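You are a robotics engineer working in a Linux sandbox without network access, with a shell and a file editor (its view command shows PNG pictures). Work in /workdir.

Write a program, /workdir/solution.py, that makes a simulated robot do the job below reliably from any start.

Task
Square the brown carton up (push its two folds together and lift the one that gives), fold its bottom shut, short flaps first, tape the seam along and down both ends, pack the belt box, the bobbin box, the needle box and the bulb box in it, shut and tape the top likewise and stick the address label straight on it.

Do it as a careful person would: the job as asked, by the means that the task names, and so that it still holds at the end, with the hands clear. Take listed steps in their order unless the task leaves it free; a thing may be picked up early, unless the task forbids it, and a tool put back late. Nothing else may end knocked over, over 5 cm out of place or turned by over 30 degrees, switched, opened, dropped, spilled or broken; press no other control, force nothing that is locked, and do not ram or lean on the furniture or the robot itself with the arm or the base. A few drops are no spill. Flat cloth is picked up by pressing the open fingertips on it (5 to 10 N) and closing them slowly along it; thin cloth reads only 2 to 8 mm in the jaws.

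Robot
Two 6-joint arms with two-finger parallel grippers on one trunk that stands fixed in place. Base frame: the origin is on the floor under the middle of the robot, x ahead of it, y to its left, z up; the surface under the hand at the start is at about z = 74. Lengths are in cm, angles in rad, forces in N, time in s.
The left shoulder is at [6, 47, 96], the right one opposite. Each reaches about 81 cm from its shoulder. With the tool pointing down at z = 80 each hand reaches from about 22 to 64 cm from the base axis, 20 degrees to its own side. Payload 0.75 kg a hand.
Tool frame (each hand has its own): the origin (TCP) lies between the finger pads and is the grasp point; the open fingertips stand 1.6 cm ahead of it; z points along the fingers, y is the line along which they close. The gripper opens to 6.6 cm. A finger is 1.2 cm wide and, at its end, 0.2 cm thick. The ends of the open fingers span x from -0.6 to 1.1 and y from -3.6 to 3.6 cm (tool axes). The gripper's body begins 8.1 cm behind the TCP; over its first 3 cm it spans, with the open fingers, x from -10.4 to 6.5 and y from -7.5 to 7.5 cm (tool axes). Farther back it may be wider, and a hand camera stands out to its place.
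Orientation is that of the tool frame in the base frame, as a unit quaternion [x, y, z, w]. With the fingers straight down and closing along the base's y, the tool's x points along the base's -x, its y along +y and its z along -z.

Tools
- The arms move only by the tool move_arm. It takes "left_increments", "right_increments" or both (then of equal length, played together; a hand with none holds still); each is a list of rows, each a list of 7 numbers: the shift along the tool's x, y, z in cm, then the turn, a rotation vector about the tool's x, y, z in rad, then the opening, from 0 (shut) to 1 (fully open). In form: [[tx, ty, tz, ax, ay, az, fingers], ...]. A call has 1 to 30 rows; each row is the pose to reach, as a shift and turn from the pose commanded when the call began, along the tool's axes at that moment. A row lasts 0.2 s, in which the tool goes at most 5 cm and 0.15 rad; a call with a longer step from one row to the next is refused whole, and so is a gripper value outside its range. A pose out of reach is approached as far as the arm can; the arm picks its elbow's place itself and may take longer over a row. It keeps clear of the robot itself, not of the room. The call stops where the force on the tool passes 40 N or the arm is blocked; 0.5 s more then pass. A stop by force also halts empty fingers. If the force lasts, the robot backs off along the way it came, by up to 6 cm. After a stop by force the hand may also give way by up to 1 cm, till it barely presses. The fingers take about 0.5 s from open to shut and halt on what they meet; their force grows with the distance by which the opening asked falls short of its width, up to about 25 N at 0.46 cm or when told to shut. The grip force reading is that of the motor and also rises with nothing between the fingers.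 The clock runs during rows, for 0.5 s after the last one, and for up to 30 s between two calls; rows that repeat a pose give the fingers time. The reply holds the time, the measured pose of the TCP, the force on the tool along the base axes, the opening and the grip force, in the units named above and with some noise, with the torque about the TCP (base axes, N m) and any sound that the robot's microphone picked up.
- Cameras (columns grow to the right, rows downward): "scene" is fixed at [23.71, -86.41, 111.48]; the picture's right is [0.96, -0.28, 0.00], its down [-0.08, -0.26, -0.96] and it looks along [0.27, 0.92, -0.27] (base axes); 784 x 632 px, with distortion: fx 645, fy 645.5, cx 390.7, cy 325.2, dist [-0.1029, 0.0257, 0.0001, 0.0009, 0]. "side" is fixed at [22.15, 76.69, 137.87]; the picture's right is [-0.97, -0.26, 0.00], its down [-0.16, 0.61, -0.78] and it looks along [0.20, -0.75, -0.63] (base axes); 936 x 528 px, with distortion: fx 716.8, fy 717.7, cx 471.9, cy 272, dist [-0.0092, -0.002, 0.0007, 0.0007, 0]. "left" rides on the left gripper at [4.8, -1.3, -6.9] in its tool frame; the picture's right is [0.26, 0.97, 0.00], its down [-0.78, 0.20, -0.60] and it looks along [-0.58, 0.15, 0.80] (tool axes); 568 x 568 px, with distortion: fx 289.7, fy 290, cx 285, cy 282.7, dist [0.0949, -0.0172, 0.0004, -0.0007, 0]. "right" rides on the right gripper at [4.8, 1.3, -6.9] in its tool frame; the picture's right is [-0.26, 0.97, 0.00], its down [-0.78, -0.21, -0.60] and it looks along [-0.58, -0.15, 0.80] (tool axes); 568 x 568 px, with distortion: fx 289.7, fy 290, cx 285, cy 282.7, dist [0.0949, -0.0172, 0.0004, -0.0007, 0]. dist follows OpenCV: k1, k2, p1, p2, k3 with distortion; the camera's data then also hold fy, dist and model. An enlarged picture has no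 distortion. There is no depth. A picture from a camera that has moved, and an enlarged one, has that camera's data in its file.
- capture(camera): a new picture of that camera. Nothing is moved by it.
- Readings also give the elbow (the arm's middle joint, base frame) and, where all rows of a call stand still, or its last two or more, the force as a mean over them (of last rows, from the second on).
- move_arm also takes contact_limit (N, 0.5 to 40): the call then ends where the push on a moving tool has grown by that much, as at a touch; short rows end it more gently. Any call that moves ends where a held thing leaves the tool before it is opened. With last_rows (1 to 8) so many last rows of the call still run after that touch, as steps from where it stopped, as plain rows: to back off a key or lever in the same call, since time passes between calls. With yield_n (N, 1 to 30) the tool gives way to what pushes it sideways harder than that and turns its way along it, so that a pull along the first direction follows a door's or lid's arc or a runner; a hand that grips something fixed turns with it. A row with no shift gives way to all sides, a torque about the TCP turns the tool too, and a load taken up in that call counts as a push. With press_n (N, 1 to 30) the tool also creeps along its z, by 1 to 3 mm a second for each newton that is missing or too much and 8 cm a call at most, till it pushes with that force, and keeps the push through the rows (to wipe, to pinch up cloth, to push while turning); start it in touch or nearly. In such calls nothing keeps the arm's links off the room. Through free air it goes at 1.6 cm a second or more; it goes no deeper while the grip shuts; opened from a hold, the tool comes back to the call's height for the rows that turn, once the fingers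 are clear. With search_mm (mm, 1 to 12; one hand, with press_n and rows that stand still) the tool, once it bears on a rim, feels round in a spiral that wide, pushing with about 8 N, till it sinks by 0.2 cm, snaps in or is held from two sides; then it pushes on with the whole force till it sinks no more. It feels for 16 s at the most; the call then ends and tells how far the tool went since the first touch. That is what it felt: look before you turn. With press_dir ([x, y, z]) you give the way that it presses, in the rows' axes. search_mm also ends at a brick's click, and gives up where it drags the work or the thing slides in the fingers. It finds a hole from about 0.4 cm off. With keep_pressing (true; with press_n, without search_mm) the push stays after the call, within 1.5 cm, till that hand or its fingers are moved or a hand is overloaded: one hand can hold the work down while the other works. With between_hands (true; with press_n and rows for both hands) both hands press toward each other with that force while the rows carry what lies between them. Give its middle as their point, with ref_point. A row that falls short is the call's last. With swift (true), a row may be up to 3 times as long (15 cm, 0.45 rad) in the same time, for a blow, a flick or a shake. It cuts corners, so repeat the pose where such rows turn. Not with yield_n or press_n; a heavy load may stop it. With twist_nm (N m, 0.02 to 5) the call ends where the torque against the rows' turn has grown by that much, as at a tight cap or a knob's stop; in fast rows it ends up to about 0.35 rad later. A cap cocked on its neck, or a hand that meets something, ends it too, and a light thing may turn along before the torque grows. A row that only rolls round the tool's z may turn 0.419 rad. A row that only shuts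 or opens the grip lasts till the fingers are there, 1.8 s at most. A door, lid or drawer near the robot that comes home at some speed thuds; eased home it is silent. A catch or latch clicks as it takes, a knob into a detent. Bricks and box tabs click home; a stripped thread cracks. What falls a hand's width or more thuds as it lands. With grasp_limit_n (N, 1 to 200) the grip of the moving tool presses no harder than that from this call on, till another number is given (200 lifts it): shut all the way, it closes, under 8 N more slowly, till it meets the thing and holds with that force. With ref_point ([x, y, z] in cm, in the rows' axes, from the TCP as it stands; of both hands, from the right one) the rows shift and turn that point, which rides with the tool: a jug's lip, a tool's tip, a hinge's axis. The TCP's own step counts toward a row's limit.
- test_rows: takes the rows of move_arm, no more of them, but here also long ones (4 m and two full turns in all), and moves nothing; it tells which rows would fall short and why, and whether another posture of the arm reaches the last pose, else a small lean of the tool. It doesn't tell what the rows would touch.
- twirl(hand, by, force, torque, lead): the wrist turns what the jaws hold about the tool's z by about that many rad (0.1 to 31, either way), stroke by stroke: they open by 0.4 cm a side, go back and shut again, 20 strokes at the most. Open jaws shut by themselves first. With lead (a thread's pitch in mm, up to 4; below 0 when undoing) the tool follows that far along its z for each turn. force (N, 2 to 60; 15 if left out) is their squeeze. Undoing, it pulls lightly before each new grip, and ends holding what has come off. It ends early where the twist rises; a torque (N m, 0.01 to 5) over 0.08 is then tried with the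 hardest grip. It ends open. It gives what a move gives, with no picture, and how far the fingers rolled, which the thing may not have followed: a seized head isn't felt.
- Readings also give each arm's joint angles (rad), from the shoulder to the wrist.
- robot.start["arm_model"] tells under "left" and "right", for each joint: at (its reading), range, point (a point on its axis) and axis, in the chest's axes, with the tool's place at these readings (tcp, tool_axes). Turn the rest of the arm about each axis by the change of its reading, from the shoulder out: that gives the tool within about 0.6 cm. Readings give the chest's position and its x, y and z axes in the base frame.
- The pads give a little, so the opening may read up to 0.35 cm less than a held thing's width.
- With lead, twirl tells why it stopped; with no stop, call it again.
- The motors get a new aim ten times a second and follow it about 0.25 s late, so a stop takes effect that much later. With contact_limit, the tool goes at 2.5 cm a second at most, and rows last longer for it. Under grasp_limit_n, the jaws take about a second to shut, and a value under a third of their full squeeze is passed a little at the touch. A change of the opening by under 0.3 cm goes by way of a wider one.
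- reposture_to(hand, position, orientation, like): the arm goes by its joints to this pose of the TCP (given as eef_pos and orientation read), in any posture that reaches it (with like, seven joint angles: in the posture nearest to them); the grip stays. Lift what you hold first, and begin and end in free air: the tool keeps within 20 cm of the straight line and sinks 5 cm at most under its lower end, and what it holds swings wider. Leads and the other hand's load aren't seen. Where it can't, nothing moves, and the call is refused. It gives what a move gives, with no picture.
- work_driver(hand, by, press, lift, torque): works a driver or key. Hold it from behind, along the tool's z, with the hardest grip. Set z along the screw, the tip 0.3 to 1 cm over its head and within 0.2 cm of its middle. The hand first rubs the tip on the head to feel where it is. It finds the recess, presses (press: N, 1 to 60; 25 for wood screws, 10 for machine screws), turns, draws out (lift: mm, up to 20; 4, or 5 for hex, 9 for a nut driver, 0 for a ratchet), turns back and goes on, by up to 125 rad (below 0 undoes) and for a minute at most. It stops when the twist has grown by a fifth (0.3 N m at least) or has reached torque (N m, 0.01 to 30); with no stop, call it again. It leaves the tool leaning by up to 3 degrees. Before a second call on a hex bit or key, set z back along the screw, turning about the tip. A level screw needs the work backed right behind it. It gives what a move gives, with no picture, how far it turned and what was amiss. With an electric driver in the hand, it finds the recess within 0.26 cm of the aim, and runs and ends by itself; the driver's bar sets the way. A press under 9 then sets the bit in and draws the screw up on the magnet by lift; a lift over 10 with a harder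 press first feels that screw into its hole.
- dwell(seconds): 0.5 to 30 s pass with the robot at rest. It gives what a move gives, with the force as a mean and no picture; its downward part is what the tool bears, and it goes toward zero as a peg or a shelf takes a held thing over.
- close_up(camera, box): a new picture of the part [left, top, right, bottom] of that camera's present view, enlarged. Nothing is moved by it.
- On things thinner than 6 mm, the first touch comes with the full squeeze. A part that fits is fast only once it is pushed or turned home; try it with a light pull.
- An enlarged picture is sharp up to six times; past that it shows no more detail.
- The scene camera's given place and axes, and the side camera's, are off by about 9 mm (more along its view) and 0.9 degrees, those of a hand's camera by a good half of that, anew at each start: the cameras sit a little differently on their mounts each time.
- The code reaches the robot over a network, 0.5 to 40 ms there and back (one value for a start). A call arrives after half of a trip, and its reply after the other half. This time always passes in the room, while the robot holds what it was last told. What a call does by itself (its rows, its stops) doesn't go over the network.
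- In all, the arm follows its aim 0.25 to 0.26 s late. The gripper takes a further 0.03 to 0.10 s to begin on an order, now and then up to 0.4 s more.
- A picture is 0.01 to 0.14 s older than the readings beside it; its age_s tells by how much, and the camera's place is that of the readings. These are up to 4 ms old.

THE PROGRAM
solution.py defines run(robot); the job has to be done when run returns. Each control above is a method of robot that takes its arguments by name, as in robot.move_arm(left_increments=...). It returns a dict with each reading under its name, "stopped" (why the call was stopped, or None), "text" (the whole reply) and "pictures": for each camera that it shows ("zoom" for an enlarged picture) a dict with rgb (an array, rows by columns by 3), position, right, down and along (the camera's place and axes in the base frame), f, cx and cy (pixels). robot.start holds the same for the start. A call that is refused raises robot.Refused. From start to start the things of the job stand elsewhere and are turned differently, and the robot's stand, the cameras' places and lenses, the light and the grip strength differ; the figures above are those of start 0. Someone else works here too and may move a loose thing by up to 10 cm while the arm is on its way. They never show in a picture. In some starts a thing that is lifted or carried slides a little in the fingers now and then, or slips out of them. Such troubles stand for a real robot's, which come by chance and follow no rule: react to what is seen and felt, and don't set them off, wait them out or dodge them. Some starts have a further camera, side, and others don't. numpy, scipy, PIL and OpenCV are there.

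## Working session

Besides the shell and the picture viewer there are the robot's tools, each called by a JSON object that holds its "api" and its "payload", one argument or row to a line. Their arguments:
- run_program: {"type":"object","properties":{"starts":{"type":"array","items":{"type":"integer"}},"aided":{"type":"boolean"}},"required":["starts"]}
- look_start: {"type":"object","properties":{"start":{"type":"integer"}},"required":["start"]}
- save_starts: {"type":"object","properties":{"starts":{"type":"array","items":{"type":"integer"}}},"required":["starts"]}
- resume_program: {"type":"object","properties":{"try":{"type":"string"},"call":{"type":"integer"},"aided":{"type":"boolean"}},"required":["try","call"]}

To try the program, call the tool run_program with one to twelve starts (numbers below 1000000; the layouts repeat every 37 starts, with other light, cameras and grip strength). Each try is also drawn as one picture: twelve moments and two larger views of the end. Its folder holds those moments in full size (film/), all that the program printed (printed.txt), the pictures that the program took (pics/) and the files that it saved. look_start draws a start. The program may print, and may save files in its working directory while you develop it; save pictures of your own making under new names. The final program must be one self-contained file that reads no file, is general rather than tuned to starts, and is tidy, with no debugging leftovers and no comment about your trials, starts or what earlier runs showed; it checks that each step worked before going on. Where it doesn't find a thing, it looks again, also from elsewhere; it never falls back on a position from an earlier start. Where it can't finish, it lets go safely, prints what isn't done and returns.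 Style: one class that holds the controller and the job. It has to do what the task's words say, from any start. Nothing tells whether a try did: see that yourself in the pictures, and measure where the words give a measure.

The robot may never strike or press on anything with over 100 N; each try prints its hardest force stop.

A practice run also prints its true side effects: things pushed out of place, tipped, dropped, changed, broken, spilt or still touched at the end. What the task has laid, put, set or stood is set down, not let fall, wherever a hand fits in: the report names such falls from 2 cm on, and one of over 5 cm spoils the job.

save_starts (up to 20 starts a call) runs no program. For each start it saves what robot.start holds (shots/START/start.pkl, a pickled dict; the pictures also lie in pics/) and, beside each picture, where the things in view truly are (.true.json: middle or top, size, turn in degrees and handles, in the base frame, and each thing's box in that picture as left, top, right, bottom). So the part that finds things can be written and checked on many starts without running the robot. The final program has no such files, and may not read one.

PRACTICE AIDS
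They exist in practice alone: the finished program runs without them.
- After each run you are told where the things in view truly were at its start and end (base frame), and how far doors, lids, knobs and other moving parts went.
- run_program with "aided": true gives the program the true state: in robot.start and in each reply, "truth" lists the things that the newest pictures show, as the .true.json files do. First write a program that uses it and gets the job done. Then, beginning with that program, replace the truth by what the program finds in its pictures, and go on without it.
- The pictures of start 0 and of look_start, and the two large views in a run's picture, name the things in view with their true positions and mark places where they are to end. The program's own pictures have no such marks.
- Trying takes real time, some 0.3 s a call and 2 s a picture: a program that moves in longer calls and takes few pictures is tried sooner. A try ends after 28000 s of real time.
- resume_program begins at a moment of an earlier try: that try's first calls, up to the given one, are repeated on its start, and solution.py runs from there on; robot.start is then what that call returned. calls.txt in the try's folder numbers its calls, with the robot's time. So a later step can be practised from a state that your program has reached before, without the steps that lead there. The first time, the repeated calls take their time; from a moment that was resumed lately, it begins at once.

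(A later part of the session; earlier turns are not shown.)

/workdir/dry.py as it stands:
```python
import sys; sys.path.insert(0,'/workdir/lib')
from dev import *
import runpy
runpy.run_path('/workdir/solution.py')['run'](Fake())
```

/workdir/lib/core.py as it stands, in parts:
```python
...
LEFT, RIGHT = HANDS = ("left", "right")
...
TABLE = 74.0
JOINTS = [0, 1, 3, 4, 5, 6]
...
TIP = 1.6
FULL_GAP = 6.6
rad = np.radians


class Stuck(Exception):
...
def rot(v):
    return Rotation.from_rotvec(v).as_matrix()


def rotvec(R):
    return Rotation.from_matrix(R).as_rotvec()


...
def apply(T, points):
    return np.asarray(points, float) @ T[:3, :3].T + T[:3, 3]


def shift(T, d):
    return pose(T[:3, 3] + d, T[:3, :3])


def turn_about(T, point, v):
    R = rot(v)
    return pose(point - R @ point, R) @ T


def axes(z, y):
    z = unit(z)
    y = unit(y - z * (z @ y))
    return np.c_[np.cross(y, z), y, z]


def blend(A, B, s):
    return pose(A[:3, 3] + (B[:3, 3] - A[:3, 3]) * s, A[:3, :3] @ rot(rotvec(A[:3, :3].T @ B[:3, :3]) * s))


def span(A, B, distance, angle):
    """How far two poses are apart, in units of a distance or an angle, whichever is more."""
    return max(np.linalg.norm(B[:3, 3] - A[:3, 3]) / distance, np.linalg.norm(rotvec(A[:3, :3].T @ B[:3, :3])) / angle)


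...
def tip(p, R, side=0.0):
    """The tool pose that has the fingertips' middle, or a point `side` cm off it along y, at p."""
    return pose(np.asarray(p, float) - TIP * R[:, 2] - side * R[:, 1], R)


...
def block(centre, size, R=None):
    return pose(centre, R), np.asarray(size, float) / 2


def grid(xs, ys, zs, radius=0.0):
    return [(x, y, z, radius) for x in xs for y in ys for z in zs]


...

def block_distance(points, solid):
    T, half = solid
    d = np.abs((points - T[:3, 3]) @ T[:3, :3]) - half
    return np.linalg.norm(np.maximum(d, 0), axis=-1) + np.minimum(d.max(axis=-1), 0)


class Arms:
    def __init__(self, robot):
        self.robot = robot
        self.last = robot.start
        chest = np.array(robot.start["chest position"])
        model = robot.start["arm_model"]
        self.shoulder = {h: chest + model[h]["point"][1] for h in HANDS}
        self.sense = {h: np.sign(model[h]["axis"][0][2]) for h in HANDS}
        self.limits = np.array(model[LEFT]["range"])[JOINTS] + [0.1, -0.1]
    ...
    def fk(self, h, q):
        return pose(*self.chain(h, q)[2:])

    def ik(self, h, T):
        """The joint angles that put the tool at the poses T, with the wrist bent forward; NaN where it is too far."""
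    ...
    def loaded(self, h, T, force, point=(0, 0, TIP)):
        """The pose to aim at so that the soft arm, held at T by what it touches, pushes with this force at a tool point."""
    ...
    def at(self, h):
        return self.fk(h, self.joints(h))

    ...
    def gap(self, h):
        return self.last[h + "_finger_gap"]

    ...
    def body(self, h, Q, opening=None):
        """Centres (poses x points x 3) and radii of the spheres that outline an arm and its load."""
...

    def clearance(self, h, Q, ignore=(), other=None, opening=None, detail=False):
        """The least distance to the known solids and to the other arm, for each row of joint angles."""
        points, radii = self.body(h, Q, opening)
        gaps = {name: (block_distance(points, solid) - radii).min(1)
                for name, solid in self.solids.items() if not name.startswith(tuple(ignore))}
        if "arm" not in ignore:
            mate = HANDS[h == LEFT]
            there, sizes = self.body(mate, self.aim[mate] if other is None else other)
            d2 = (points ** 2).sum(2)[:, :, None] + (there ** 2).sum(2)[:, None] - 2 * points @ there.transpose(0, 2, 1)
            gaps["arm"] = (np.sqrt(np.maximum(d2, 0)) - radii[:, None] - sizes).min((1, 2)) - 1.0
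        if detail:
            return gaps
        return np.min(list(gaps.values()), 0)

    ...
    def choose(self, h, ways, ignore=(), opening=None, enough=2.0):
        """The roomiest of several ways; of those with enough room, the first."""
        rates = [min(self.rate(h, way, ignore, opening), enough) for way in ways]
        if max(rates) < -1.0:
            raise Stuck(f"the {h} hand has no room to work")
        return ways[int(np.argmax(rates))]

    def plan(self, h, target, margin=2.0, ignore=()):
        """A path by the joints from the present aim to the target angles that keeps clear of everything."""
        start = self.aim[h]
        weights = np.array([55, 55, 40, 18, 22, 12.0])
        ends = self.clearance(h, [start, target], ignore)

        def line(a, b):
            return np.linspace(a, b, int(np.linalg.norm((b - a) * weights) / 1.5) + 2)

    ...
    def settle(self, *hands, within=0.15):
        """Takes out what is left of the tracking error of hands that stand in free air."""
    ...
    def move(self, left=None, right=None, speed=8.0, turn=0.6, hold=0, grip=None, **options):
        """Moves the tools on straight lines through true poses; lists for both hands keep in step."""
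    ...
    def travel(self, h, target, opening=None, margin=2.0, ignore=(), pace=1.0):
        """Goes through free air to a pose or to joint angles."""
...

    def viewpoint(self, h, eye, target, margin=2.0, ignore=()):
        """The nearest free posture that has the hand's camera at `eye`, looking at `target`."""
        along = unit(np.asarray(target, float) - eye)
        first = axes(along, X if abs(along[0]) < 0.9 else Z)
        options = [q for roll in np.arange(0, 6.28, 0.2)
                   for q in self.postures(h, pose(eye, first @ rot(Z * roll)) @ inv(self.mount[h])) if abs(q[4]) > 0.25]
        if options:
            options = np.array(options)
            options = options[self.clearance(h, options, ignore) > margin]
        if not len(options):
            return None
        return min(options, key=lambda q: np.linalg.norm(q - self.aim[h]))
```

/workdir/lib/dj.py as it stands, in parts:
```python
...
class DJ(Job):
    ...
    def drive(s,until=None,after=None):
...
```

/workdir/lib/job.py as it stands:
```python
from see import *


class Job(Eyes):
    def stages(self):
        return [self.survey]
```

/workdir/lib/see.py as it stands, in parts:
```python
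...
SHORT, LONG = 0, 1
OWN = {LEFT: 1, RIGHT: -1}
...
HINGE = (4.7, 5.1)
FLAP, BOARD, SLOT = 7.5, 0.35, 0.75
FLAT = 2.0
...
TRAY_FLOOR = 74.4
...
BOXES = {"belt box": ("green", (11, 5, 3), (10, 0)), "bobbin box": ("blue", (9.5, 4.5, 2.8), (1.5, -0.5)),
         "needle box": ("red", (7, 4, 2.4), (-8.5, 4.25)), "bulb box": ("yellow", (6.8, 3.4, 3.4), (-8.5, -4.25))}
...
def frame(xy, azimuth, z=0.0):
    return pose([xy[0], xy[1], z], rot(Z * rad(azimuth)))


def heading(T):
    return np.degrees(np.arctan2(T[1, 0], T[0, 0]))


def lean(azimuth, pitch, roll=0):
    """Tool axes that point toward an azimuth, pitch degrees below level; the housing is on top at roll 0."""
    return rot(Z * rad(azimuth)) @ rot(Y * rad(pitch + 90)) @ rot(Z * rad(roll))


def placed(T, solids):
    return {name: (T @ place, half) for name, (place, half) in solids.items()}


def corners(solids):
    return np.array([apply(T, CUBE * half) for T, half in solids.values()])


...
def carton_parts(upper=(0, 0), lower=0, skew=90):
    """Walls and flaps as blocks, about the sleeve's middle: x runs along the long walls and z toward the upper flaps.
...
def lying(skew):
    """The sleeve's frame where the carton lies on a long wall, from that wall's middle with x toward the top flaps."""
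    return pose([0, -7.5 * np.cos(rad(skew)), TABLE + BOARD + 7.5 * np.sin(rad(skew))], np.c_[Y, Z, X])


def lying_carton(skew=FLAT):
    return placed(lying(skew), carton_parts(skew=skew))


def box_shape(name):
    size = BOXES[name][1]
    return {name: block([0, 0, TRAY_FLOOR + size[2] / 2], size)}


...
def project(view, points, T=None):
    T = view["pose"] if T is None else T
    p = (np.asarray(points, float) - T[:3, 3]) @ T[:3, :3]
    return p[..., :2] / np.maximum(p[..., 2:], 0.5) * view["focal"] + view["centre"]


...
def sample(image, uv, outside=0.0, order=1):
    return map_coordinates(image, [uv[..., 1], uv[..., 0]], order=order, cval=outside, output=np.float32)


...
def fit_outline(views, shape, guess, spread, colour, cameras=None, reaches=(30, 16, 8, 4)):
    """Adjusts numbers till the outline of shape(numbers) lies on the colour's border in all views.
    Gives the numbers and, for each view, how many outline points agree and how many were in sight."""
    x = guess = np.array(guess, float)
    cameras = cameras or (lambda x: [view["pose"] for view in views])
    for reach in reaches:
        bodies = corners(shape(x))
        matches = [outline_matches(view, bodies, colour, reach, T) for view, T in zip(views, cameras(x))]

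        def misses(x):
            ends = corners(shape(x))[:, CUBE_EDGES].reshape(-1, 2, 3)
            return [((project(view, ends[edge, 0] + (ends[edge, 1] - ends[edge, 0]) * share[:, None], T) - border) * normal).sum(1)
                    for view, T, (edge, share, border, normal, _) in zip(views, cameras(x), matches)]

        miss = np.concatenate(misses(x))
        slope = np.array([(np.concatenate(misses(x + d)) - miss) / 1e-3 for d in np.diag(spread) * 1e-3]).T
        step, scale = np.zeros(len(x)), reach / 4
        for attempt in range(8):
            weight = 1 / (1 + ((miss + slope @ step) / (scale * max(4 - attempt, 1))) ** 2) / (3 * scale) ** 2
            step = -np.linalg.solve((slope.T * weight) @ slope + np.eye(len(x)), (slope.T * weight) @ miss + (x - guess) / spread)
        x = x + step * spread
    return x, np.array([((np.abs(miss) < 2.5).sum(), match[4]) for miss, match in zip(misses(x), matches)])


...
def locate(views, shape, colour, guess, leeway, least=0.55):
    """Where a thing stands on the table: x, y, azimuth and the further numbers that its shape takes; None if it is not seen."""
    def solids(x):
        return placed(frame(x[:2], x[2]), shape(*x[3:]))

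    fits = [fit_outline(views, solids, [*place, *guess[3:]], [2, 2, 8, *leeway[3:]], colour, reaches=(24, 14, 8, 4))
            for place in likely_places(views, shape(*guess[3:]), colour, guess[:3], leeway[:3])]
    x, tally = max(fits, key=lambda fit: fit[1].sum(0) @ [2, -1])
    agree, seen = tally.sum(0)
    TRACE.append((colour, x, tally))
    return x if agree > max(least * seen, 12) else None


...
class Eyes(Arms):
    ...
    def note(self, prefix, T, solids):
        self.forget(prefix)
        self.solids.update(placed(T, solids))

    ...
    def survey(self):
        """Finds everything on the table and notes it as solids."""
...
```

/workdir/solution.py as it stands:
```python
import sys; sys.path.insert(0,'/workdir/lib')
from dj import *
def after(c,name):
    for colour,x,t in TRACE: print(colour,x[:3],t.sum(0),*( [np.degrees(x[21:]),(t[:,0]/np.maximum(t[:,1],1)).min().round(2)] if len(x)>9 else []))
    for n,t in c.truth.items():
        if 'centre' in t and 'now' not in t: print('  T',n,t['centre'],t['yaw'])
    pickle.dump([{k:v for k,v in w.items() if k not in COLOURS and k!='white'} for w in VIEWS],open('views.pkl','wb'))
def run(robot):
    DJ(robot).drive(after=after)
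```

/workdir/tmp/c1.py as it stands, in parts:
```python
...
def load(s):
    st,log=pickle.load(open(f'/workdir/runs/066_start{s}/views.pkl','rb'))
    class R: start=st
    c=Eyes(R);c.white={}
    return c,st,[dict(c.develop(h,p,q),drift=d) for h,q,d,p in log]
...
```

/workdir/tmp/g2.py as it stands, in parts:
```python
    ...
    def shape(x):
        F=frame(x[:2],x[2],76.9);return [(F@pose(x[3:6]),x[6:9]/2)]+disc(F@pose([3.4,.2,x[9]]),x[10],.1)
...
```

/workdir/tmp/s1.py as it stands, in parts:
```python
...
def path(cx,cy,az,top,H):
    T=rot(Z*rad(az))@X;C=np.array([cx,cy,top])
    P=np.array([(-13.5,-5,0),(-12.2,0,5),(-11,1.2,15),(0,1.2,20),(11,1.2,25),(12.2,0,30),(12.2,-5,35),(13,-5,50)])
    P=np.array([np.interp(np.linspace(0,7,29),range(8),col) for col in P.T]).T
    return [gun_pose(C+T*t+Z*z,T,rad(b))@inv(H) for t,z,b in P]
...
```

View /workdir/tmp/m.png

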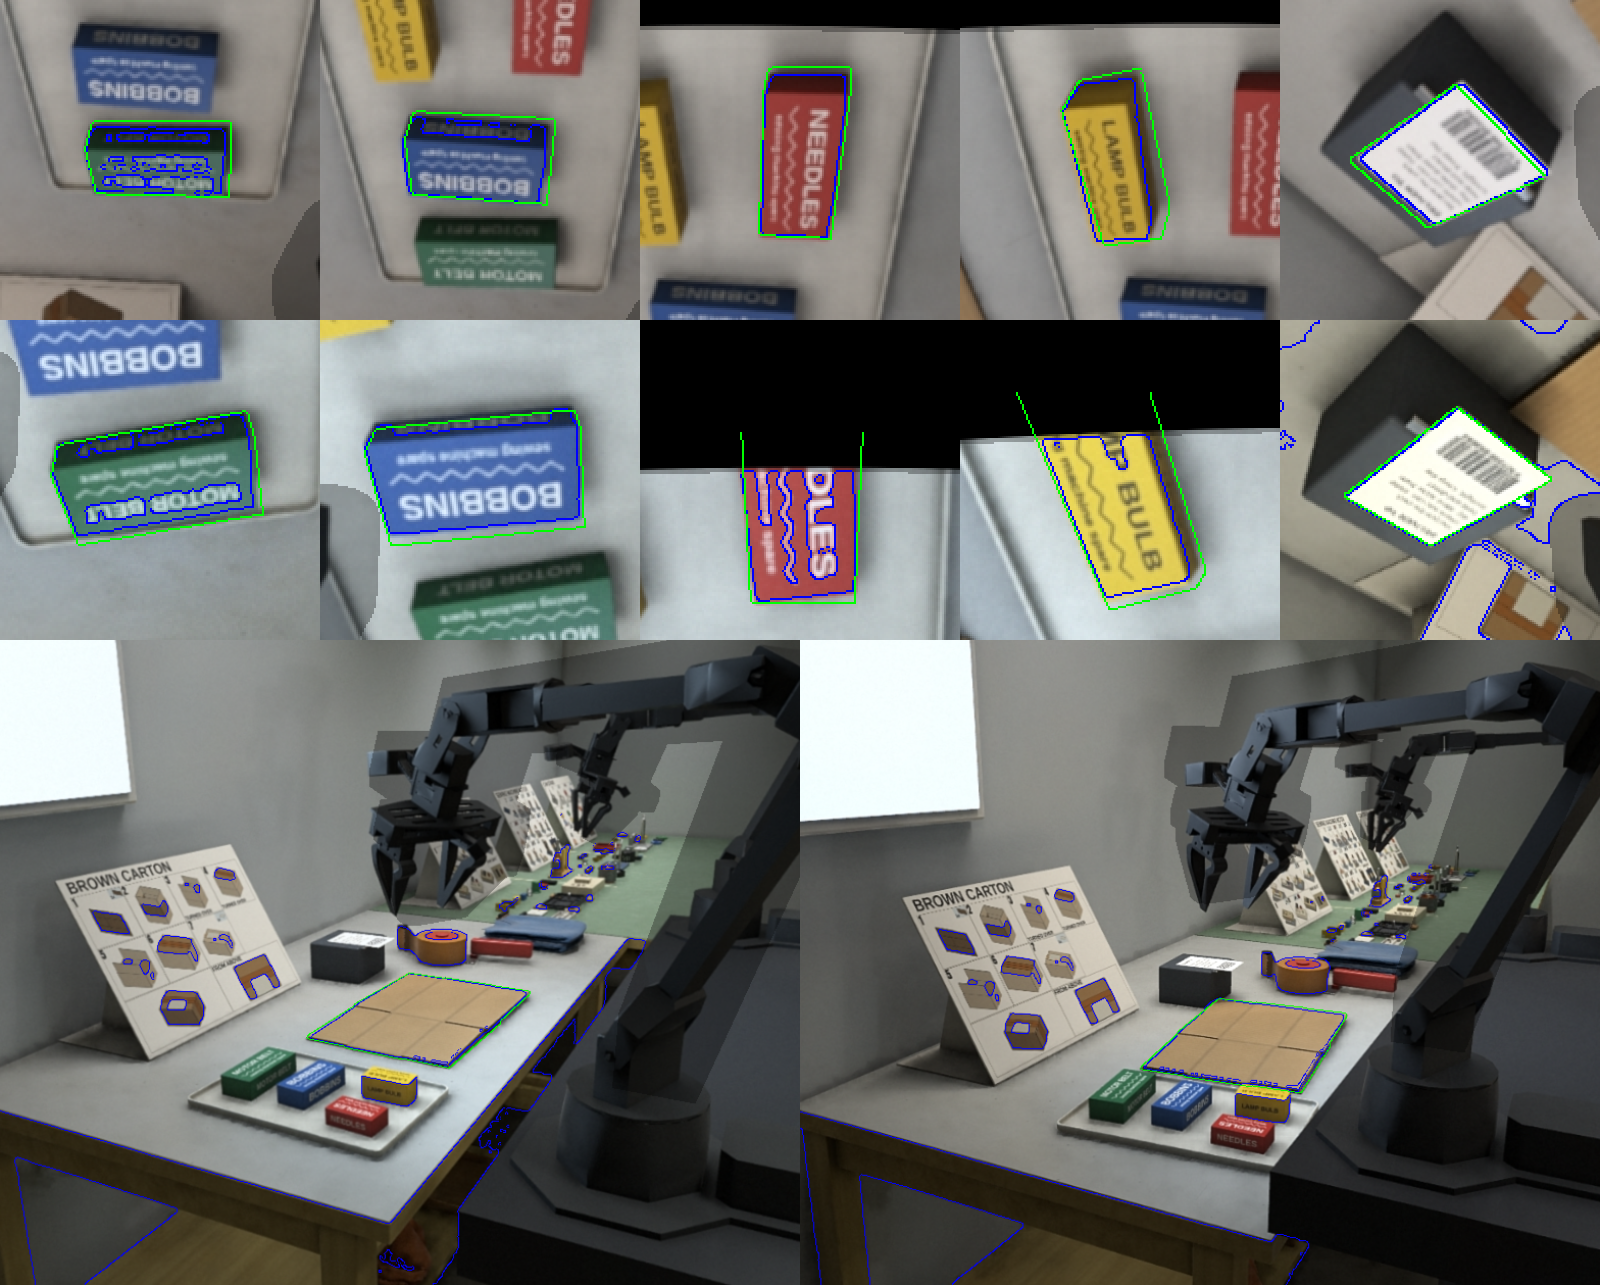

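```bash
cd /workdir; cat > tmp/v2.py <<'E'
import sys; sys.path.insert(0,'/workdir/lib')
from dj import *
np.set_printoptions(precision=2)
for r in ('067_start3','067_start18'):
    V=pickle.load(open(f'runs/{r}/views.pkl','rb'));d=pickle.load(open(f'runs/{r}/survey.pkl','rb'));P=d['places']
    print(r,{h:d['mount'][h][:3,3] for h in HANDS},d['scene_error'][:3,3],np.degrees(rotvec(d['scene_error'][:3,:3])))
    for n in BOXES:
      for sel in (('left',),('right',),('scene',)):
        x=P[n];W=[v for v in V[2:] if v['camera'] in sel and apply(inv(v['pose']),[*x[:2],76])[2]>5 and not sample(v['hidden'],project(v,[[*x[:2],76]]),1,0)[0]]
        if not W: continue
        y,q=fit_outline(W,lambda y:{n:block([y[0],y[1],y[3]],y[4:7],rot(Z*rad(y[2])))},[*x,74.4+BOXES[n][1][2]/2,*BOXES[n][1]],[1,1,5]+([.5]*4 if len(W)>3 else [.001]*4),BOXES[n][0],None,(12,8,4,4))
        print(' ',n,sel,len(W),y,'foot %.2f'%(y[3]-y[6]/2),q.sum(0))
E
python tmp/v2.py
```

```text
067_start3 {'left': array([ 4.58, -1.11, -6.82]), 'right': array([ 4.47,  1.32, -6.89])} [-3.4   1.2  -0.26] [ 0.14 -0.02 -1.33]
  belt box ('left',) 3 [59.64 30.21 89.83 75.9  11.    5.    3.  ] foot 74.40 [83 94]
  belt box ('right',) 3 [59.27 30.95 89.03 75.9  11.    5.    3.  ] foot 74.40 [34 60]
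  belt box ('scene',) 1 [59.2  30.5  91.77 75.9  11.    5.    3.  ] foot 74.40 [24 28]
  bobbin box ('left',) 2 [50.9  29.96 84.09 75.8   9.5   4.5   2.8 ] foot 74.40 [56 67]
  bobbin box ('right',) 2 [50.83 30.78 82.61 75.8   9.5   4.5   2.8 ] foot 74.40 [28 33]
  bobbin box ('scene',) 1 [50.51 30.51 84.92 75.8   9.5   4.5   2.8 ] foot 74.40 [27 27]
  needle box ('left',) 2 [41.   35.21 -5.36 75.6   7.    4.    2.4 ] foot 74.40 [58 70]
  needle box ('right',) 3 [40.98 35.25 -5.24 75.6   7.    4.    2.4 ] foot 74.40 [18 53]
  needle box ('scene',) 1 [40.79 35.76 -5.26 75.6   7.    4.    2.4 ] foot 74.40 [18 24]
  bulb box ('left',) 3 [40.59 26.88 -0.06 76.1   6.8   3.4   3.4 ] foot 74.40 [61 90]
  bulb box ('right',) 3 [40.23 27.48  4.59 76.1   6.8   3.4   3.4 ] foot 74.40 [49 67]
  bulb box ('scene',) 1 [40.54 27.    3.97 76.1   6.8   3.4   3.4 ] foot 74.40 [13 23]
067_start18 {'left': array([ 4.24, -1.18, -6.74]), 'right': array([ 4.95,  1.51, -6.97])} [-0.11 -1.12  2.61] [-1.15 -0.05  0.16]
  belt box ('left',) 4 [ 47.29  37.15 -84.    75.96  10.84   4.12   2.21] foot 74.85 [ 82 102]
  belt box ('right',) 7 [ 47.15  36.98 -83.18  76.21  10.76   4.99   2.54] foot 74.94 [139 167]
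  belt box ('scene',) 1 [ 47.4   37.24 -81.88  75.9   11.     5.     3.  ] foot 74.40 [28 28]
  bobbin box ('left',) 5 [ 38.6   36.07 -88.06  76.01   9.26   4.28   2.71] foot 74.66 [129 167]
  bobbin box ('right',) 7 [ 38.7   35.74 -88.37  76.08   9.17   4.2    2.49] foot 74.83 [140 163]
  bobbin box ('scene',) 1 [ 38.86  36.18 -87.68  75.8    9.5    4.5    2.8 ] foot 74.40 [25 25]
  needle box ('left',) 6 [28.5  40.    1.19 75.71  6.7   3.89  2.07] foot 74.67 [142 184]
  needle box ('right',) 4 [28.17 40.   -0.56 75.48  6.82  3.89  2.1 ] foot 74.43 [42 68]
  needle box ('scene',) 1 [28.42 40.14 -1.34 75.6   7.    4.    2.4 ] foot 74.40 [21 22]
  bulb box ('left',) 9 [29.15 31.56  7.02 76.26  6.66  3.16  3.09] foot 74.71 [230 269]
  bulb box ('right',) 4 [29.16 31.19  9.8  76.36  6.54  3.27  3.05] foot 74.83 [77 81]
  bulb box ('scene',) 1 [29.31 31.43  9.37 76.1   6.8   3.4   3.4 ] foot 74.40 [23 23]
```

```bash
cd /workdir; python - <<'E'
import re
s=open('lib/core.py').read()
old=s[s.index('def block_distance'):s.index('class Arms:')]
s=s.replace(old,'''def block_distances(points, solids):
    """How far points are from each of some blocks, along the first axis of the result."""
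    T, half = (np.array(part) for part in zip(*solids))
    d = np.abs((points.reshape(-1, 3) - T[:, None, :3, 3]) @ T[:, :3, :3]) - half[:, None]
    return (np.sqrt((np.maximum(d, 0) ** 2).sum(2)) + np.minimum(d.max(2), 0)).reshape(len(T), *points.shape[:-1])


''')
old=s[s.index('    def clearance('):s.index('    def plan(')]
s=s.replace(old,'''    def gaps(self, h, Q, ignore=(), opening=None, touch=(), solids=None):
        """The least distances to the solids and to the other arm, for each row of joint angles; the fingers may `touch` some."""
        points, radii = self.body(h, Q, opening)
        solids = {name: solid for name, solid in (solids or self.solids).items() if not name.startswith(ignore)}
        distances = block_distances(points, solids.values()) - radii
        gaps = {name: d[:, FINGER_POINTS * name.startswith(touch):].min(1) for name, d in zip(solids, distances)}
        if "arm" not in ignore:
            there, sizes = self.body(HANDS[h == LEFT], self.aim[HANDS[h == LEFT]])
            d2 = (points ** 2).sum(2)[:, :, None] + (there ** 2).sum(2)[:, None] - 2 * points @ there.transpose(0, 2, 1)
            gaps["arm"] = (np.sqrt(np.maximum(d2, 0)) - radii[:, None] - sizes).min((1, 2)) - 1.0
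        return gaps

    def clearance(self, h, Q, ignore=(), **options):
        return np.min(list(self.gaps(h, Q, ignore, **options).values()), 0)

    def rate(self, h, way, ignore=("arm",), **options):
        """How roomy a way through some poses is, in cm; nearness to the joints' limits counts like nearness to a solid."""
        Q = self.ik(h, way)
        leeway = self.leeway(Q).min()
        if leeway <= 0 or (len(Q) > 1 and np.abs(np.diff(Q, axis=0)).max() > 1.5):
            return -99.0
        return min(8 * leeway, self.clearance(h, Q, ignore, **options).min())

    def best(self, options, *ratings, enough=1.5):
        """The option whose worst rating is highest, and that rating; of those with enough, the first."""
        choice, highest = None, -np.inf
        for option in options:
            worst = enough
            for rating in ratings:
                if worst > highest:
                    worst = min(worst, rating(option))
            if worst > highest:
                choice, highest = option, worst
            if highest >= enough:
                break
        return choice, highest

''')
s=s.replace('FULL_GAP = 6.6\n','FULL_GAP = 6.6\nFINGER_POINTS = 24\n')
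old=s[s.index('\n    def viewpoint('):]
s=s.replace(old,'')
open('lib/core.py','w').write(s)
s=open('lib/see.py').read()
s=s.replace('''def lying_carton(skew=FLAT):
    return placed(lying(skew), carton_parts(skew=skew))
''','''def lying_carton(skew=FLAT, tilt=0):
    """tilt lifts the whole carton about its left fold."""
    return placed(turn_about(lying(skew), np.array([0, 11, TABLE]), -X * rad(tilt)), carton_parts(skew=skew))
''')
s=s.replace("return {name: block([0, 0, TRAY_FLOOR + size[2] / 2], size)}","return {name: block([0, 0, TRAY_FLOOR + size[2] / 2 + 0.05], np.array(size) - 0.2)}")
s=s.replace("np.abs(miss) < 2.5","np.abs(miss) < 3.5").replace("reaches=(24, 14, 8, 4))","reaches=(24, 14, 8, 5))")
open('lib/see.py','w').write(s)
E
cat > lib/job.py <<'E'
from see import *

LEDGE = -HINGE[LONG] - FLAP
UPSIDE_DOWN, UPRIGHT = 86.6, 79.3


def nearby(centre, *steps):
    """Places on a grid round a centre, the nearest first; an angle of 3 degrees counts like 1 cm."""
    moves = np.stack(np.meshgrid(*steps), -1).reshape(-1, 3)
    return [frame(p[:2], p[2]) for p in centre + moves[np.argsort(np.linalg.norm(moves / [1, 1, 3], axis=1), kind="stable")]]


def at_fold(h, skew, tilt, roll=1, gap=0.0, drop=0.0):
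    """The fingers' flank against the lying carton's left or right fold."""
    s, f = OWN[h], rad(skew)
    point = np.array([0, s * (11.5 + gap), TABLE + 0.4]) + (h == RIGHT) * np.array([0, -15 * np.cos(f), 15 * np.sin(f) - drop])
    return tip(point, axes(-Z - Y * s * np.tan(rad(tilt)), X * s * roll))


def at_right_wall(skew, tilt):
    f = rad(skew)
    return tip([0, -11 - 12.5 * np.cos(f) + 0.3 * np.sin(f), TABLE + 0.2 + 12.5 * np.sin(f) + 0.3 * np.cos(f)], axes(-Z + Y * np.tan(rad(tilt)), -X))


def on_ledge(pitch, slant, roll, back=0.0, height=BOARD):
    """The lower one of the open fingers at the strip of the lower layer that sticks out at the flat carton's near edge."""
    R = rot(-X * rad(slant)) @ axes(X * np.cos(rad(pitch)) - Z * np.sin(rad(pitch)), Z * roll)
    return tip([LEDGE - back, -1.5, TABLE + height], R, -3.4 * roll)


class Job(Eyes):
    def stages(self):
        return [self.survey, self.loosen, self.squeeze, self.overbend, self.stand_up]

    # ---- choosing places and ways

    def room_for(self, solids):
        """How far the carton, given as blocks, stays from the other things."""
        others = [solid for name, solid in self.solids.items() if not name.startswith(("carton", "table"))]
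        points = np.concatenate([apply(T, np.array(grid((-1, -0.5, 0, 0.5, 1), (0,), (-1, 1)))[:, :3] * half) for T, half in solids.values()])
        return min(block_distances(points, others).min(), block_distances(corners(dict(enumerate(others))), solids.values()).min())

    def around(self, T, solids):
        """The known solids with the carton elsewhere."""
        return {**{name: solid for name, solid in self.solids.items() if not name.startswith("carton")}, **placed(T, solids)}

    def pick_way(self, h, T, ways, carton=None, **options):
        """The roomiest of some ways that are given in the frame T, and its room."""
        solids = self.solids if carton is None else self.around(T, carton)
        return self.best(ways, lambda way: self.rate(h, T @ np.array(way), solids=solids, **options))

    def line_up(self, T, choose, find, openings):
        """Brings hands to the start of their ways at a thing and looks again, till the thing is where it was expected."""
        for attempt in range(4):
            ways = {h: way for h in openings for way, room in [choose(h, T)] if room > -1}
            if len(ways) < len(openings):
                raise Stuck("the hands have no room to work")
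            for h, way in ways.items():
                self.travel(h, T @ way[0], opening=openings[h], margin=1.5)
            self.settle(*ways)
            expected, T = T, find()
            if span(expected, T, 1.5, 0.1) < 1:
                return T, ways
        raise Stuck("a thing does not stay in its place")

    def glances(self, *hands):
        return [self.look("scene")] + [self.look(h) for h in hands if self.gap(h) > 3.5]

    # ---- squaring up

    def find_lying(self, skew=None, hands=HANDS, leeway=(12, 12, 20, 8, 0.01)):
        guess = np.r_[self.places["carton"][:3], self.places["carton"][3] if skew is None else skew, 0]
        x = self.find("carton", RIGHT, lying_carton, "brown", guess, leeway, self.glances(*hands))
        self.note("carton", frame(x[:2], x[2]), lying_carton(*x[3:]))
        return frame(x[:2], x[2])

    def expect_carton(self, T, *shape):
        self.places["carton"] = np.r_[T[:2, 3], heading(T), shape]

    def fold_way(self, h, L):
        ways = [[shift(at_fold(h, FLAT, tilt, roll, gap), Z * z) for z in (4, 0)]
                for roll in (-OWN[h], OWN[h]) for tilt in ((17, 10) if h == LEFT else (25, 21, 17)) for gap in (1.2, 0.7, 0.3)]
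        return self.pick_way(h, L, ways, ignore=("arm", "carton", "table"), opening=0.7)

    def ledge_way(self, h, L):
        if h == RIGHT:
            return self.fold_way(h, L)
        ways = [[on_ledge(pitch, slant, roll, *at) for at in ((1.3, 3.5), (1.3, 0), (-0.5, BOARD))]
                for pitch in (38, 44) for slant in (0, 15, 30) for roll in (1, -1)]
        return self.pick_way(h, L, ways, ignore=("arm", "carton"), touch=("table",), opening=1)

    def push(self, h, T, force, point=(0, 0, TIP)):
        return self.loaded(h, T, np.asarray(force, float), point)

    def clamp(self, L, ways, force):
        """Both hands' poses where they hold the flat carton between its folds."""
        return {h: self.push(h, L @ tip(apply(at_fold(h, FLAT, 0), [0, 0, TIP]), ways[h][0][:3, :3]), -OWN[h] * force * L[:3, 1] - 2 * Z)
                for h in HANDS}

    def make_room(self):
        """Slides the flat carton to where the hands have room to open it."""
        x = self.places["carton"]
        goal, room = self.best(nearby(x[:3], np.arange(-4, 10), np.arange(-6, 5, 1.5), np.arange(-20, 17, 4)),
                               lambda L: self.ledge_way(LEFT, L)[1], lambda L: self.room_for(placed(L, lying_carton())) - 0.3,
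                               lambda L: self.fold_way(RIGHT, L)[1] + 0.4, lambda L: self.fold_way(LEFT, L)[1] + 0.6, enough=0.8)
        self.say("place", x[:3], goal[:2, 3], heading(goal), room)
        if span(frame(x[:2], x[2]), goal, 0.5, 0.02) < 1:
            return goal
        L, ways = self.line_up(frame(x[:2], x[2]), self.fold_way, self.find_lying, {LEFT: 0.7, RIGHT: 0.7})
        self.move(**{h: [L @ ways[h][0], L @ ways[h][1], self.clamp(L, ways, 5)[h]] for h in HANDS}, speed=4, hold=1)
        self.mark("clamp")
        self.move(**{h: [self.clamp(blend(L, goal, s), ways, 5)[h] for s in (0.5, 1)] for h in HANDS}, speed=5, hold=1)
        self.mark("slid")
        self.move(**{h: [self.clamp(goal, ways, 0)[h], goal @ ways[h][1], goal @ ways[h][0]] for h in HANDS})
        self.expect_carton(goal, FLAT)
        return self.find_lying()

    def loosen(self):
        """Eases the creases: a left fingertip holds the lower layer down while the right fold is pushed and lifted."""
        for attempt in range(4):
            L, ways = self.line_up(self.make_room(), self.ledge_way, self.find_lying, {LEFT: 1.0, RIGHT: 0.7})
            above, table, ledge = L @ np.array(ways[LEFT])
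            blade = np.array([0, 3.4 * -np.sign(table[2, 1]), TIP])
            self.move(left=[above, self.push(LEFT, table, -4 * Z, blade)], right=[L @ T for T in ways[RIGHT]], speed=4, hold=1)
            self.mark("table")
            error = Z * np.clip(self.at(LEFT)[2, 3] - table[2, 3], -0.5, 0.8)
            self.say("blade height error", error[2])
            self.move(left=shift(table, error + Z * 0.7), speed=3)
            self.settle(LEFT, within=0.1)
            self.move(left=shift(ledge, error + Z * 0.35 + L[:3, 0] * 0.5), speed=2, hold=1)
            self.mark("edge")
            self.move(left=self.push(LEFT, shift(self.at(LEFT), -Z * 0.35), L[:3, 0] * 1.5 - Z * 11, blade), speed=3, hold=1)
            self.mark("pin")
            R = ways[RIGHT][0][:3, :3]
            arc = [self.push(RIGHT, L @ tip(apply(at_fold(RIGHT, skew, 0), [0, 0, TIP]), R), L[:3, 1] * 6 + Z * up)
                   for skew, up in ((0, -2), (11, 2), (22, 2))]
            self.move(right=arc[0], speed=3, hold=1)
            self.mark("push")
            self.move(right=arc[1:], speed=3, hold=1)
            self.mark("lift")
            opened = locate(self.glances(*HANDS), lying_carton, "brown", [*self.places["carton"][:3], 10, 3], (0, 0, 0, 10, 5))
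            self.say("opened", opened)
            if opened is not None and opened[3] > 12:
                self.call("dwell", seconds=8)
            self.move(right=[arc[1], arc[0], L @ ways[RIGHT][1], L @ ways[RIGHT][0]], speed=5)
            self.move(left=[shift(ledge, Z * 0.6 - L[:3, 0]), above], speed=4)
            self.find_lying(FLAT + 2)
            if opened is not None and opened[3] > 12:
                return
        raise Stuck("the carton's creases could not be eased")

    def inner_pin_way(self, L):
        ways = [[tip([LEDGE + 1.7 - back, u, TABLE + BOARD + z], lean(azimuth, pitch, roll)) for back, z in ((4.5, 3), (0, 1.2), (0, 0))]
                for u in (0, -2) for pitch in (40, 48) for azimuth in (-27, -40, -15) for roll in (30, 0, 60, -30)]
        return self.pick_way(LEFT, L, ways, lying_carton(30), touch=("table", "carton flap 3", "carton foot 3"), opening=0)

    def overbend_way(self, L):
        ways = [[shift(at_fold(RIGHT, 33, 17, 1, 2, 1.8), Z * 4), at_fold(RIGHT, 33, 17, 1, 2, 1.8)]
                + [at_fold(RIGHT, skew, 17, 1, 0.3, 1.8) for skew in (33, 45, 60, 75)]
                + [at_right_wall(skew, tilt) for skew in (90, 105, 120, 130)] for tilt in (26, 34)]
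        return self.pick_way(RIGHT, L, ways, ignore=("arm", "carton"), opening=0.7)

    def pinch_way(self, L):
        ways = [[tip([LEDGE + depth, u, TABLE + 15.5], axes(X + Y * np.tan(rad(azimuth)), Z * roll)) for depth in (-2.5, 3)]
                for azimuth in (20, 30, 40, 10) for u in (0, -2) for roll in (-1, 1)]
        return self.pick_way(RIGHT, L, ways, lying_carton(90), touch=("carton",), opening=0.6)

    def squeeze(self):
        """Pushes the two folds together, lifting the right one, and carries the opened carton to where it can be squared."""
        x = self.places["carton"]
        L, ways = self.line_up(frame(x[:2], x[2]), self.fold_way, self.find_lying, {LEFT: 0.7, RIGHT: 0.7})
        goal, room = self.best(nearby([46, min(L[1, 3] - 3, -6), 4], np.arange(-4, 5), np.arange(-6, 13, 2), np.arange(-16, 13, 4)),
                               lambda L: self.overbend_way(L)[1], lambda L: self.room_for(placed(L, lying_carton(26))),
                               lambda L: self.room_for(placed(L, lying_carton(132))), lambda L: self.inner_pin_way(L)[1] + 0.3,
                               lambda L: self.pinch_way(L)[1], enough=1.0)
        self.say("open at", goal[:2, 3], heading(goal), room)

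        def hold(h, skew, force, place):
            R = ways[h][0][:3, :3]
            roll = np.sign(R[0, 1]) * OWN[h]
            tilt = np.interp(skew, [25, 70], [np.degrees(np.arccos(-R[2, 2])), 26 if h == RIGHT or roll < 0 else 38])
            T = place @ at_fold(h, skew, tilt, roll, 0, np.interp(skew, [20, 70], [0, 1.5]))
            return self.push(h, T, -OWN[h] * force * place[:3, 1] + Z * (2 if h == RIGHT and skew > FLAT else -2))

        self.move(**{h: [L @ ways[h][0], L @ ways[h][1], hold(h, FLAT, 11, L)] for h in HANDS}, speed=4, hold=1)
        self.mark("squeeze")
        self.move(**{h: [hold(h, skew, force, L) for skew, force in ((12, 11), (22, 11), (32, 10), (45, 7))] for h in HANDS}, speed=4, hold=1)
        self.mark("45")
        steps = (52, 5, 0.33), (60, 4, 0.67), (68, 3, 1), (80, 2, 1)
        self.move(**{h: [hold(h, skew, force, blend(L, goal, s)) for skew, force, s in steps] for h in HANDS}, speed=6, hold=1)
        self.mark("80")
        self.call("dwell", seconds=6)
        self.move(right=[hold(RIGHT, skew, 0, goal) for skew in (65, 50, 35)] + [goal @ at_fold(RIGHT, 35, 20, 1, 3, 1.5)])
        self.move(left=[shift(self.at(LEFT), goal[:3, 1] * 0.8 + Z * z) for z in (1, 5)])
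        self.expect_carton(goal, 35)
        self.find_lying(leeway=(6, 6, 15, 15, 0.01))
        self.mark("rest")
        if self.places["carton"][3] < 24:
            raise Stuck("the carton did not open")

    def overbend(self):
        """Pushes the carton well past square and holds it there, so that it springs back to square."""
        for attempt in range(3):
            x = self.places["carton"]
            L, ways = self.line_up(frame(x[:2], x[2]), lambda h, L: self.inner_pin_way(L) if h == LEFT else self.overbend_way(L),
                                   self.find_lying, {LEFT: 0.0, RIGHT: 0.7})
            pin, arc = L @ np.array(ways[LEFT]), list(L @ np.array(ways[RIGHT]))
            self.move(left=[pin[0], pin[1], self.push(LEFT, pin[2], -13 * Z)], right=arc[:2], speed=4, hold=1)
            self.mark("inner pin")
            self.move(right=arc[2:], speed=7, hold=1)
            self.mark("130")
            self.call("dwell", seconds=20)
            self.move(right=arc[-2:-6:-1] + [shift(arc[-5], Z * 6 - L[:3, 1] * 2)])
            self.move(left=[pin[1], pin[0]], speed=6)
            self.expect_carton(L, 88)
            self.find_lying(leeway=(6, 6, 15, 10, 0.01))
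            self.mark("square")
            self.say("skew", self.places["carton"])
            return

    def stand_up(self):
        pass

    def say(self, *words):
        print(*words)
E
python - <<'E'
s=open('/workdir/lib/dj.py').read()
s+='''
class Dry(DJ):
    """offline: perfect tracking, things are where they are expected"""
    dry=True;loud=False
    def __init__(s,path):
        s.__dict__.update(pickle.load(open(path,'rb')));s.shots=[];s.truth={};s.worst={};s.last={};s.call('dwell')
    def call(s,name,**kw):
        s.n+=1;s.last=dict(s.last,t=0,stopped=None,text='')
        for h in HANDS:
            q=np.zeros(7);q[JOINTS]=s.aim[h]-s.offset[h];s.last[h+'_joint angles']=q;T=s.fk(h,q[JOINTS]);s.last[h+'_eef_pos']=T[:3,3];s.last[h+'_orientation']=Rotation.from_matrix(T[:3,:3]).as_quat()
            s.last[h+'_finger_gap']=s.opening[h]*6.6
        return s.last
    def look(s,camera,*a): return {'camera':camera,'pose':s.at(camera)@s.mount[camera] if camera in HANDS else s.scene_view['pose']}
    def find(s,name,h,shape,colour,guess,leeway,views,least=0):
        s.places[name]=np.array(guess,float);return s.places[name]
    def mark(s,tag,hands=HANDS):
        g={h[0]+':'+k:round(float(v[0]),1) for h in HANDS for k,v in s.gaps(h,s.aim[h],('carton','table')).items() if v[0]<.3}
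        if g: print('   tight',tag,g)
    def sheet(s): pass
    def say(s,*w):
        if s.loud: print('  ',*[round(x,1) if isinstance(x,float) else x for x in w])
'''
open('/workdir/lib/dj.py','w').write(s)
open('/workdir/dry.py','w').write('''import sys; sys.path.insert(0,'/workdir/lib')
from dj import *
import job
job.locate=lambda views,shape,colour,guess,leeway,least=0: np.array(guess,float)+np.eye(len(guess))[-2]*9
paths=sys.argv[1:] or sorted(glob.glob('/workdir/tmp/surveys/*.pkl'))
for p in paths:
    print('##',p.split('/')[-1],end=' ');c=Dry(p);c.loud=len(paths)<8;c.drive(os.environ.get('UNTIL'))
''')
E
python dry.py runs/067_start3/survey.pkl runs/067_start18/survey.pkl
```

```text
## survey.pkl    place [49.3  2.8 -2.3] [49.3  2.8] -2.3 0.8
   blade height error -0.5
   opened [49.3  2.8 -2.3 19.   3. ]
   open at [49. -4.] 4.0 1.0
   skew [49. -4.  4. 88.  0.]
real 26s
## survey.pkl    place [40.7 12.2  5.2] [43.7 12.2] -10.8 0.3
   tight table {'l:platform': 0.1}
   blade height error -0.5
   opened [ 43.7  12.2 -10.8  19.    3. ]
   open at [44.  6.] -4.0 0.0
   tight square {'l:platform': -0.1}
   skew [44.  6. -4. 88.  0.]
real 22s
```

```bash
cd /workdir; cat > solution.py <<'E'
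import sys; sys.path.insert(0,'/workdir/lib')
from dj import *
def run(robot):
    c=DJ(robot);c.shoot=('slid','pin','lift','45','80','rest','130','square');c.drive('overbend')
E
```

```text
(no output)
```

{"api": "resume_program", "payload": {
  "try": "067_start3",
  "call": 58,
  "aided": true
}}

```text
start 3: the program ran to its end; ended at 198 s after 103 calls; force stops 0; side effects: none; picture: runs/068_start3/film.png
truly, at the start (base frame, cm): brown carton middle [49.9, 3.3, 74.2], turned -92.0 degrees; belt box middle [59.5, 30.8, 75.9], turned -90.0 degrees; brown carton inside top [45.4, 3.5, 81.8], turned -92.0 degrees; bobbin box middle [51.0, 30.7, 75.8], turned -95.0 degrees; needle box middle [41.2, 35.8, 75.6], turned -4.0 degrees; bulb box middle [40.8, 27.3, 76.1], turned 1.0 degrees; address label middle [71.2, -20.6, 81.5], turned -88.0 degrees; brown carton back bottom flap middle [40.6, -11.4, 75.1], turned to 0.0 degrees (shut 90.0, open 0.0); brown carton right bottom flap middle [40.9, -14.9, 74.4], turned to -0.0 degrees (shut 90.0, open 0.0); brown carton front bottom flap middle [41.0, 3.6, 74.2], turned to 0.0 degrees (shut 90.0, open 0.0); brown carton back wall middle [49.5, -11.6, 75.1], turned to 178.0 degrees (shut 90.0, open 0.0); brown carton left bottom flap middle [41.5, 7.1, 74.8], turned to 0.0 degrees (shut 90.0, open 0.0); brown carton right wall middle [49.4, -15.2, 74.4], turned to 2.0 degrees (shut 90.0, open 0.0); brown carton left wall middle [50.0, 6.8, 74.8], turned to 2.0 degrees (shut 90.0, open 0.0); brown carton back top flap middle [58.3, -11.9, 75.1], turned to 0.0 degrees (shut 90.0, open 0.0); brown carton right top flap middle [57.8, -15.4, 74.4], turned to -0.0 degrees (shut 90.0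, open 0.0)
truly, at the end (base frame, cm): brown carton middle [51.0, 4.2, 74.2], turned -89.0 degrees; belt box middle [59.5, 30.8, 75.9], turned -90.0 degrees; brown carton inside top [46.5, 4.1, 81.9], turned -89.0 degrees; bobbin box middle [51.0, 30.7, 75.8], turned -95.0 degrees; needle box middle [41.2, 35.8, 75.6], turned -4.0 degrees; bulb box middle [40.8, 27.3, 76.1], turned 1.0 degrees; address label middle [71.2, -20.6, 81.5], turned -88.0 degrees; brown carton front bottom flap middle [42.1, 4.1, 74.2], turned to -0.1 degrees (shut 90.0, open 0.0); brown carton left bottom flap middle [42.4, 7.6, 74.8], turned to 0.5 degrees (shut 90.0, open 0.0); brown carton right wall middle [51.1, -14.4, 74.4], turned to 2.0 degrees (shut 90.0, open 0.0); brown carton right bottom flap middle [42.6, -14.4, 74.4], turned to -0.0 degrees (shut 90.0, open 0.0); brown carton back wall middle [51.1, -10.8, 75.1], turned to 178.0 degrees (shut 90.0, open 0.0); brown carton right top flap middle [59.6, -14.3, 74.4], turned to -0.0 degrees (shut 90.0, open 0.0); brown carton back bottom flap middle [42.2, -10.9, 75.1], turned to 0.0 degrees (shut 90.0, open 0.0); brown carton left wall middle [50.9, 7.7, 74.8], turned to 2.0 degrees (shut 90.0, open 0.0); red tape gun middle [57.5, -39.2, 76.9], turned 10.0 degrees
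truly, parts that move: brown carton back bottom flap turns from 90 (shut) to 0 (open) degrees: 0 at the start, 0 to 0 on the way, 0 at the end; brown carton right bottom flap turns from 90 (shut) to 0 (open) degrees: -0 at the start, -0 to -0 on the way, -0 at the end; brown carton front bottom flap turns from 90 (shut) to 0 (open) degrees: 0 at the start, -0.1 to 0 on the way, -0.1 at the end; brown carton back wall turns from 90 (shut) to 0 (open) degrees: 178 at the start, 177.8 to 178 on the way, 178 at the end; brown carton left bottom flap turns from 90 (shut) to 0 (open) degrees: 0 at the start, 0 to 0.6 on the way, 0.5 at the end; brown carton right wall turns from 90 (shut) to 0 (open) degrees: 2 at the start, 2 to 2.2 on the way, 2 at the end; brown carton left wall turns from 90 (shut) to 0 (open) degrees: 2 at the start, 2 to 2.2 on the way, 2 at the end; brown carton back top flap turns from 90 (shut) to 0 (open) degrees: 0 at the start, 0 to 0 on the way, 0 at the end
-2. 13.] g 6.46 r: tip [ 47.4 -24.2  75.2] err [-0.2  0.3  0.3] F [-3. -0.  4.] g 4.6
   T pin [49.7, 3.7, 74.2]y-91.0t0 rw:2
push #99 l: tip [38.8  2.  77. ] err [ 0.2 -1.   1.8] F [-3. -1. 14.] g 6.46 r: tip [ 47.5 -22.4  75.1] err [ 0.6 -0.8  0.6] F [-10. -10.  10.] g 4.61
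lift #100 l: tip [38.8  2.  77. ] err [ 0.2 -1.   1.8] F [-1. -2. 15.] g 6.44 r: tip [ 47.1 -20.2  80.9] err [-0.1  0.   0.1] F [-0. -1. -5.] g 4.6
   T lift [49.6, 3.9, 74.2]y-91.0t0 rw:2
opened [49.   3.3 -1.5  1.2  0.4]
place [49.1  3.2 -1.5] [49.1  3.2] -1.5318446799433514 0.8
table #118 l: tip [37.   2.4 76.7] err [ 0.  -0.   0.9] F [-7. 14. 15.] g 6.5 r: tip [ 48.1 -24.6  74.8] err [-0.2 -0.1 -0.1] F [-5. -0.  4.] g 4.6
blade height error 0.048982174445526994
edge #123 l: tip [39.4  1.7 77.5] err [-0.1 -0.2  0.1] F [-5. 10.  4.] g 6.6 r: tip [ 48.2 -24.6  74.8] err [-0.2 -0.1 -0.1] F [-3. -0.  3.] g 4.6
pin #124 l: tip [39.5  2.  77. ] err [ 0.3 -1.1  2.3] F [-2.  4. 17.] g 6.42 r: tip [ 48.2 -24.6  74.8] err [-0.2 -0.1 -0.1] F [-3. -1.  4.] g 4.6
   T pin [50.2, 3.7, 74.2]y-91.0t0 rw:2
push #126 l: tip [39.5  2.  77. ] err [ 0.3 -1.1  2.3] F [-2.  3. 17.] g 6.42 r: tip [ 48.3 -22.8  74.5] err [ 0.7 -1.2  0.1] F [ -8. -10.   7.] g 4.6
lift #127 l: tip [39.5  2.1 77. ] err [ 0.3 -1.   2.3] F [-2.  2. 18.] g 6.42 r: tip [ 47.9 -20.3  80.5] err [ 0.  -0.1 -0.3] F [-2. -1. -4.] g 4.6
   T lift [50.3, 3.9, 74.2]y-91.0t0 rw:2
opened [49.7  3.2 -1.2  1.9  0. ]
place [49.7  3.2 -1.4] [49.7  3.2] -1.3654835461529633 0.8
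table #142 l: tip [37.9  2.2 76.8] err [ 0.2 -0.2  1. ] F [-9. 16. 16.] g 6.5 r: tip [ 48.8 -24.5  74.7] err [-0.2 -0.  -0.2] F [-7. -2.  5.] g 4.6
blade height error 0.09018763800733609
edge #147 l: tip [40.1  1.5 77.9] err [-0.1 -0.4  0.4] F [-6.  9.  4.] g 6.6 r: tip [ 48.8 -24.5  74.7] err [-0.2  0.  -0.2] F [-5. -2.  4.] g 4.6
pin #148 l: tip [39.9  1.9 77. ] err [ 0.1 -1.   1.9] F [-1. -6. 14.] g 6.47 r: tip [ 48.9 -24.4  74.7] err [-0.1  0.  -0.2] F [-5. -1.  4.] g 4.6
   T pin [50.8, 3.7, 74.2]y-91.0t0 rw:2
push #150 l: tip [40.   1.9 77. ] err [ 0.1 -1.   1.9] F [-1.  0. 15.] g 6.46 r: tip [ 49.1 -22.8  74.5] err [ 0.9 -1.3  0.1] F [ -9. -10.   6.] g 4.6
lift #151 l: tip [40.1  2.  77. ] err [ 0.3 -0.9  1.9] F [-1. -0. 13.] g 6.46 r: tip [ 48.4 -20.   80.5] err [-0.1  0.1 -0.3] F [-2. -2. -6.] g 4.6
   T lift [51.0, 4.1, 74.2]y-90.0t0 rw:2
opened None
STUCK the carton's creases could not be eased ['loosen:150']
   T stuck [51.0, 4.2, 74.2]y-89.0t0 rw:2
real 131s
```

```bash
cd /workdir; head -14 runs/068_start3/printed.txt | cut -c1-200; ls runs/068_start3
```

```text
resume /workdir/runs/067_start3/survey.pkl 0.07
place [49.3  2.8 -2.3] [49.3  2.8] -2.297582137234454 0.8
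table #67 l: tip [37.4  1.9 76.8] err [ 0.2 -0.2  1. ] F [-5. 13. 11.] g 6.55 r: tip [ 48.  -25.   74.7] err [-0.1  0.  -0.2] F [-5. -1.  4.] g 4.6
blade height error 0.11017903699315923
edge #69 l: tip [40.1  1.5 78. ] err [ 0.4 -0.   0.5] F [-4. 10.  4.] g 6.6 r: tip [ 48.  -25.   74.7] err [-0.1  0.  -0.3] F [-4. -1.  4.] g 4.6
pin #70 l: tip [40.1  1.6 77.8] err [ 0.3 -1.3  2.6] F [-4. -2. 19.] g 6.43 r: tip [ 48.1 -25.   74.7] err [-0.   0.  -0.3] F [-3. -2.  4.] g 4.6
   T pin [50.0, 3.3, 74.2]y-92.0t0 rw:2
push #72 l: tip [40.1  1.6 77.8] err [ 0.3 -1.3  2.6] F [-3. -1. 18.] g 6.42 r: tip [ 48.1 -23.3  74.2] err [ 0.7 -1.2 -0.2] F [-8. -9.  5.] g 4.6
lift #73 l: tip [40.1  1.6 77.8] err [ 0.3 -1.3  2.6] F [-3. -2. 19.] g 6.41 r: tip [ 48.  -20.9  80.5] err [ 0.3 -0.2 -0.3] F [ 0. -2. -6.] g 4.6
   T lift [50.1, 3.4, 74.2]y-91.0t0 rw:2
opened [49.4  2.7 -2.2  1.8 -0. ]
place [48.6  3.2 -1.9] [48.6  3.2] -1.9395603271436241 0.8
table #91 l: tip [36.6  2.3 76.8] err [ 0.2 -0.2  1. ] F [-8. 15. 12.] g 6.55 r: tip [ 47.4 -24.2  75.2] err [-0.2  0.2  0.3] F [-4. -1.  4.] g 4.6
blade height error 0.08878661283080191
calls.txt
film
film.png
pics
printed.txt
sheet.jpg
snap_01.jpg
snap_02.jpg
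snap_03.jpg
snap_04.jpg
snap_05.jpg
snap_06.jpg
snap_07.jpg
snap_08.jpg
snap_09.jpg
solution.py
stuck_views.pkl
```

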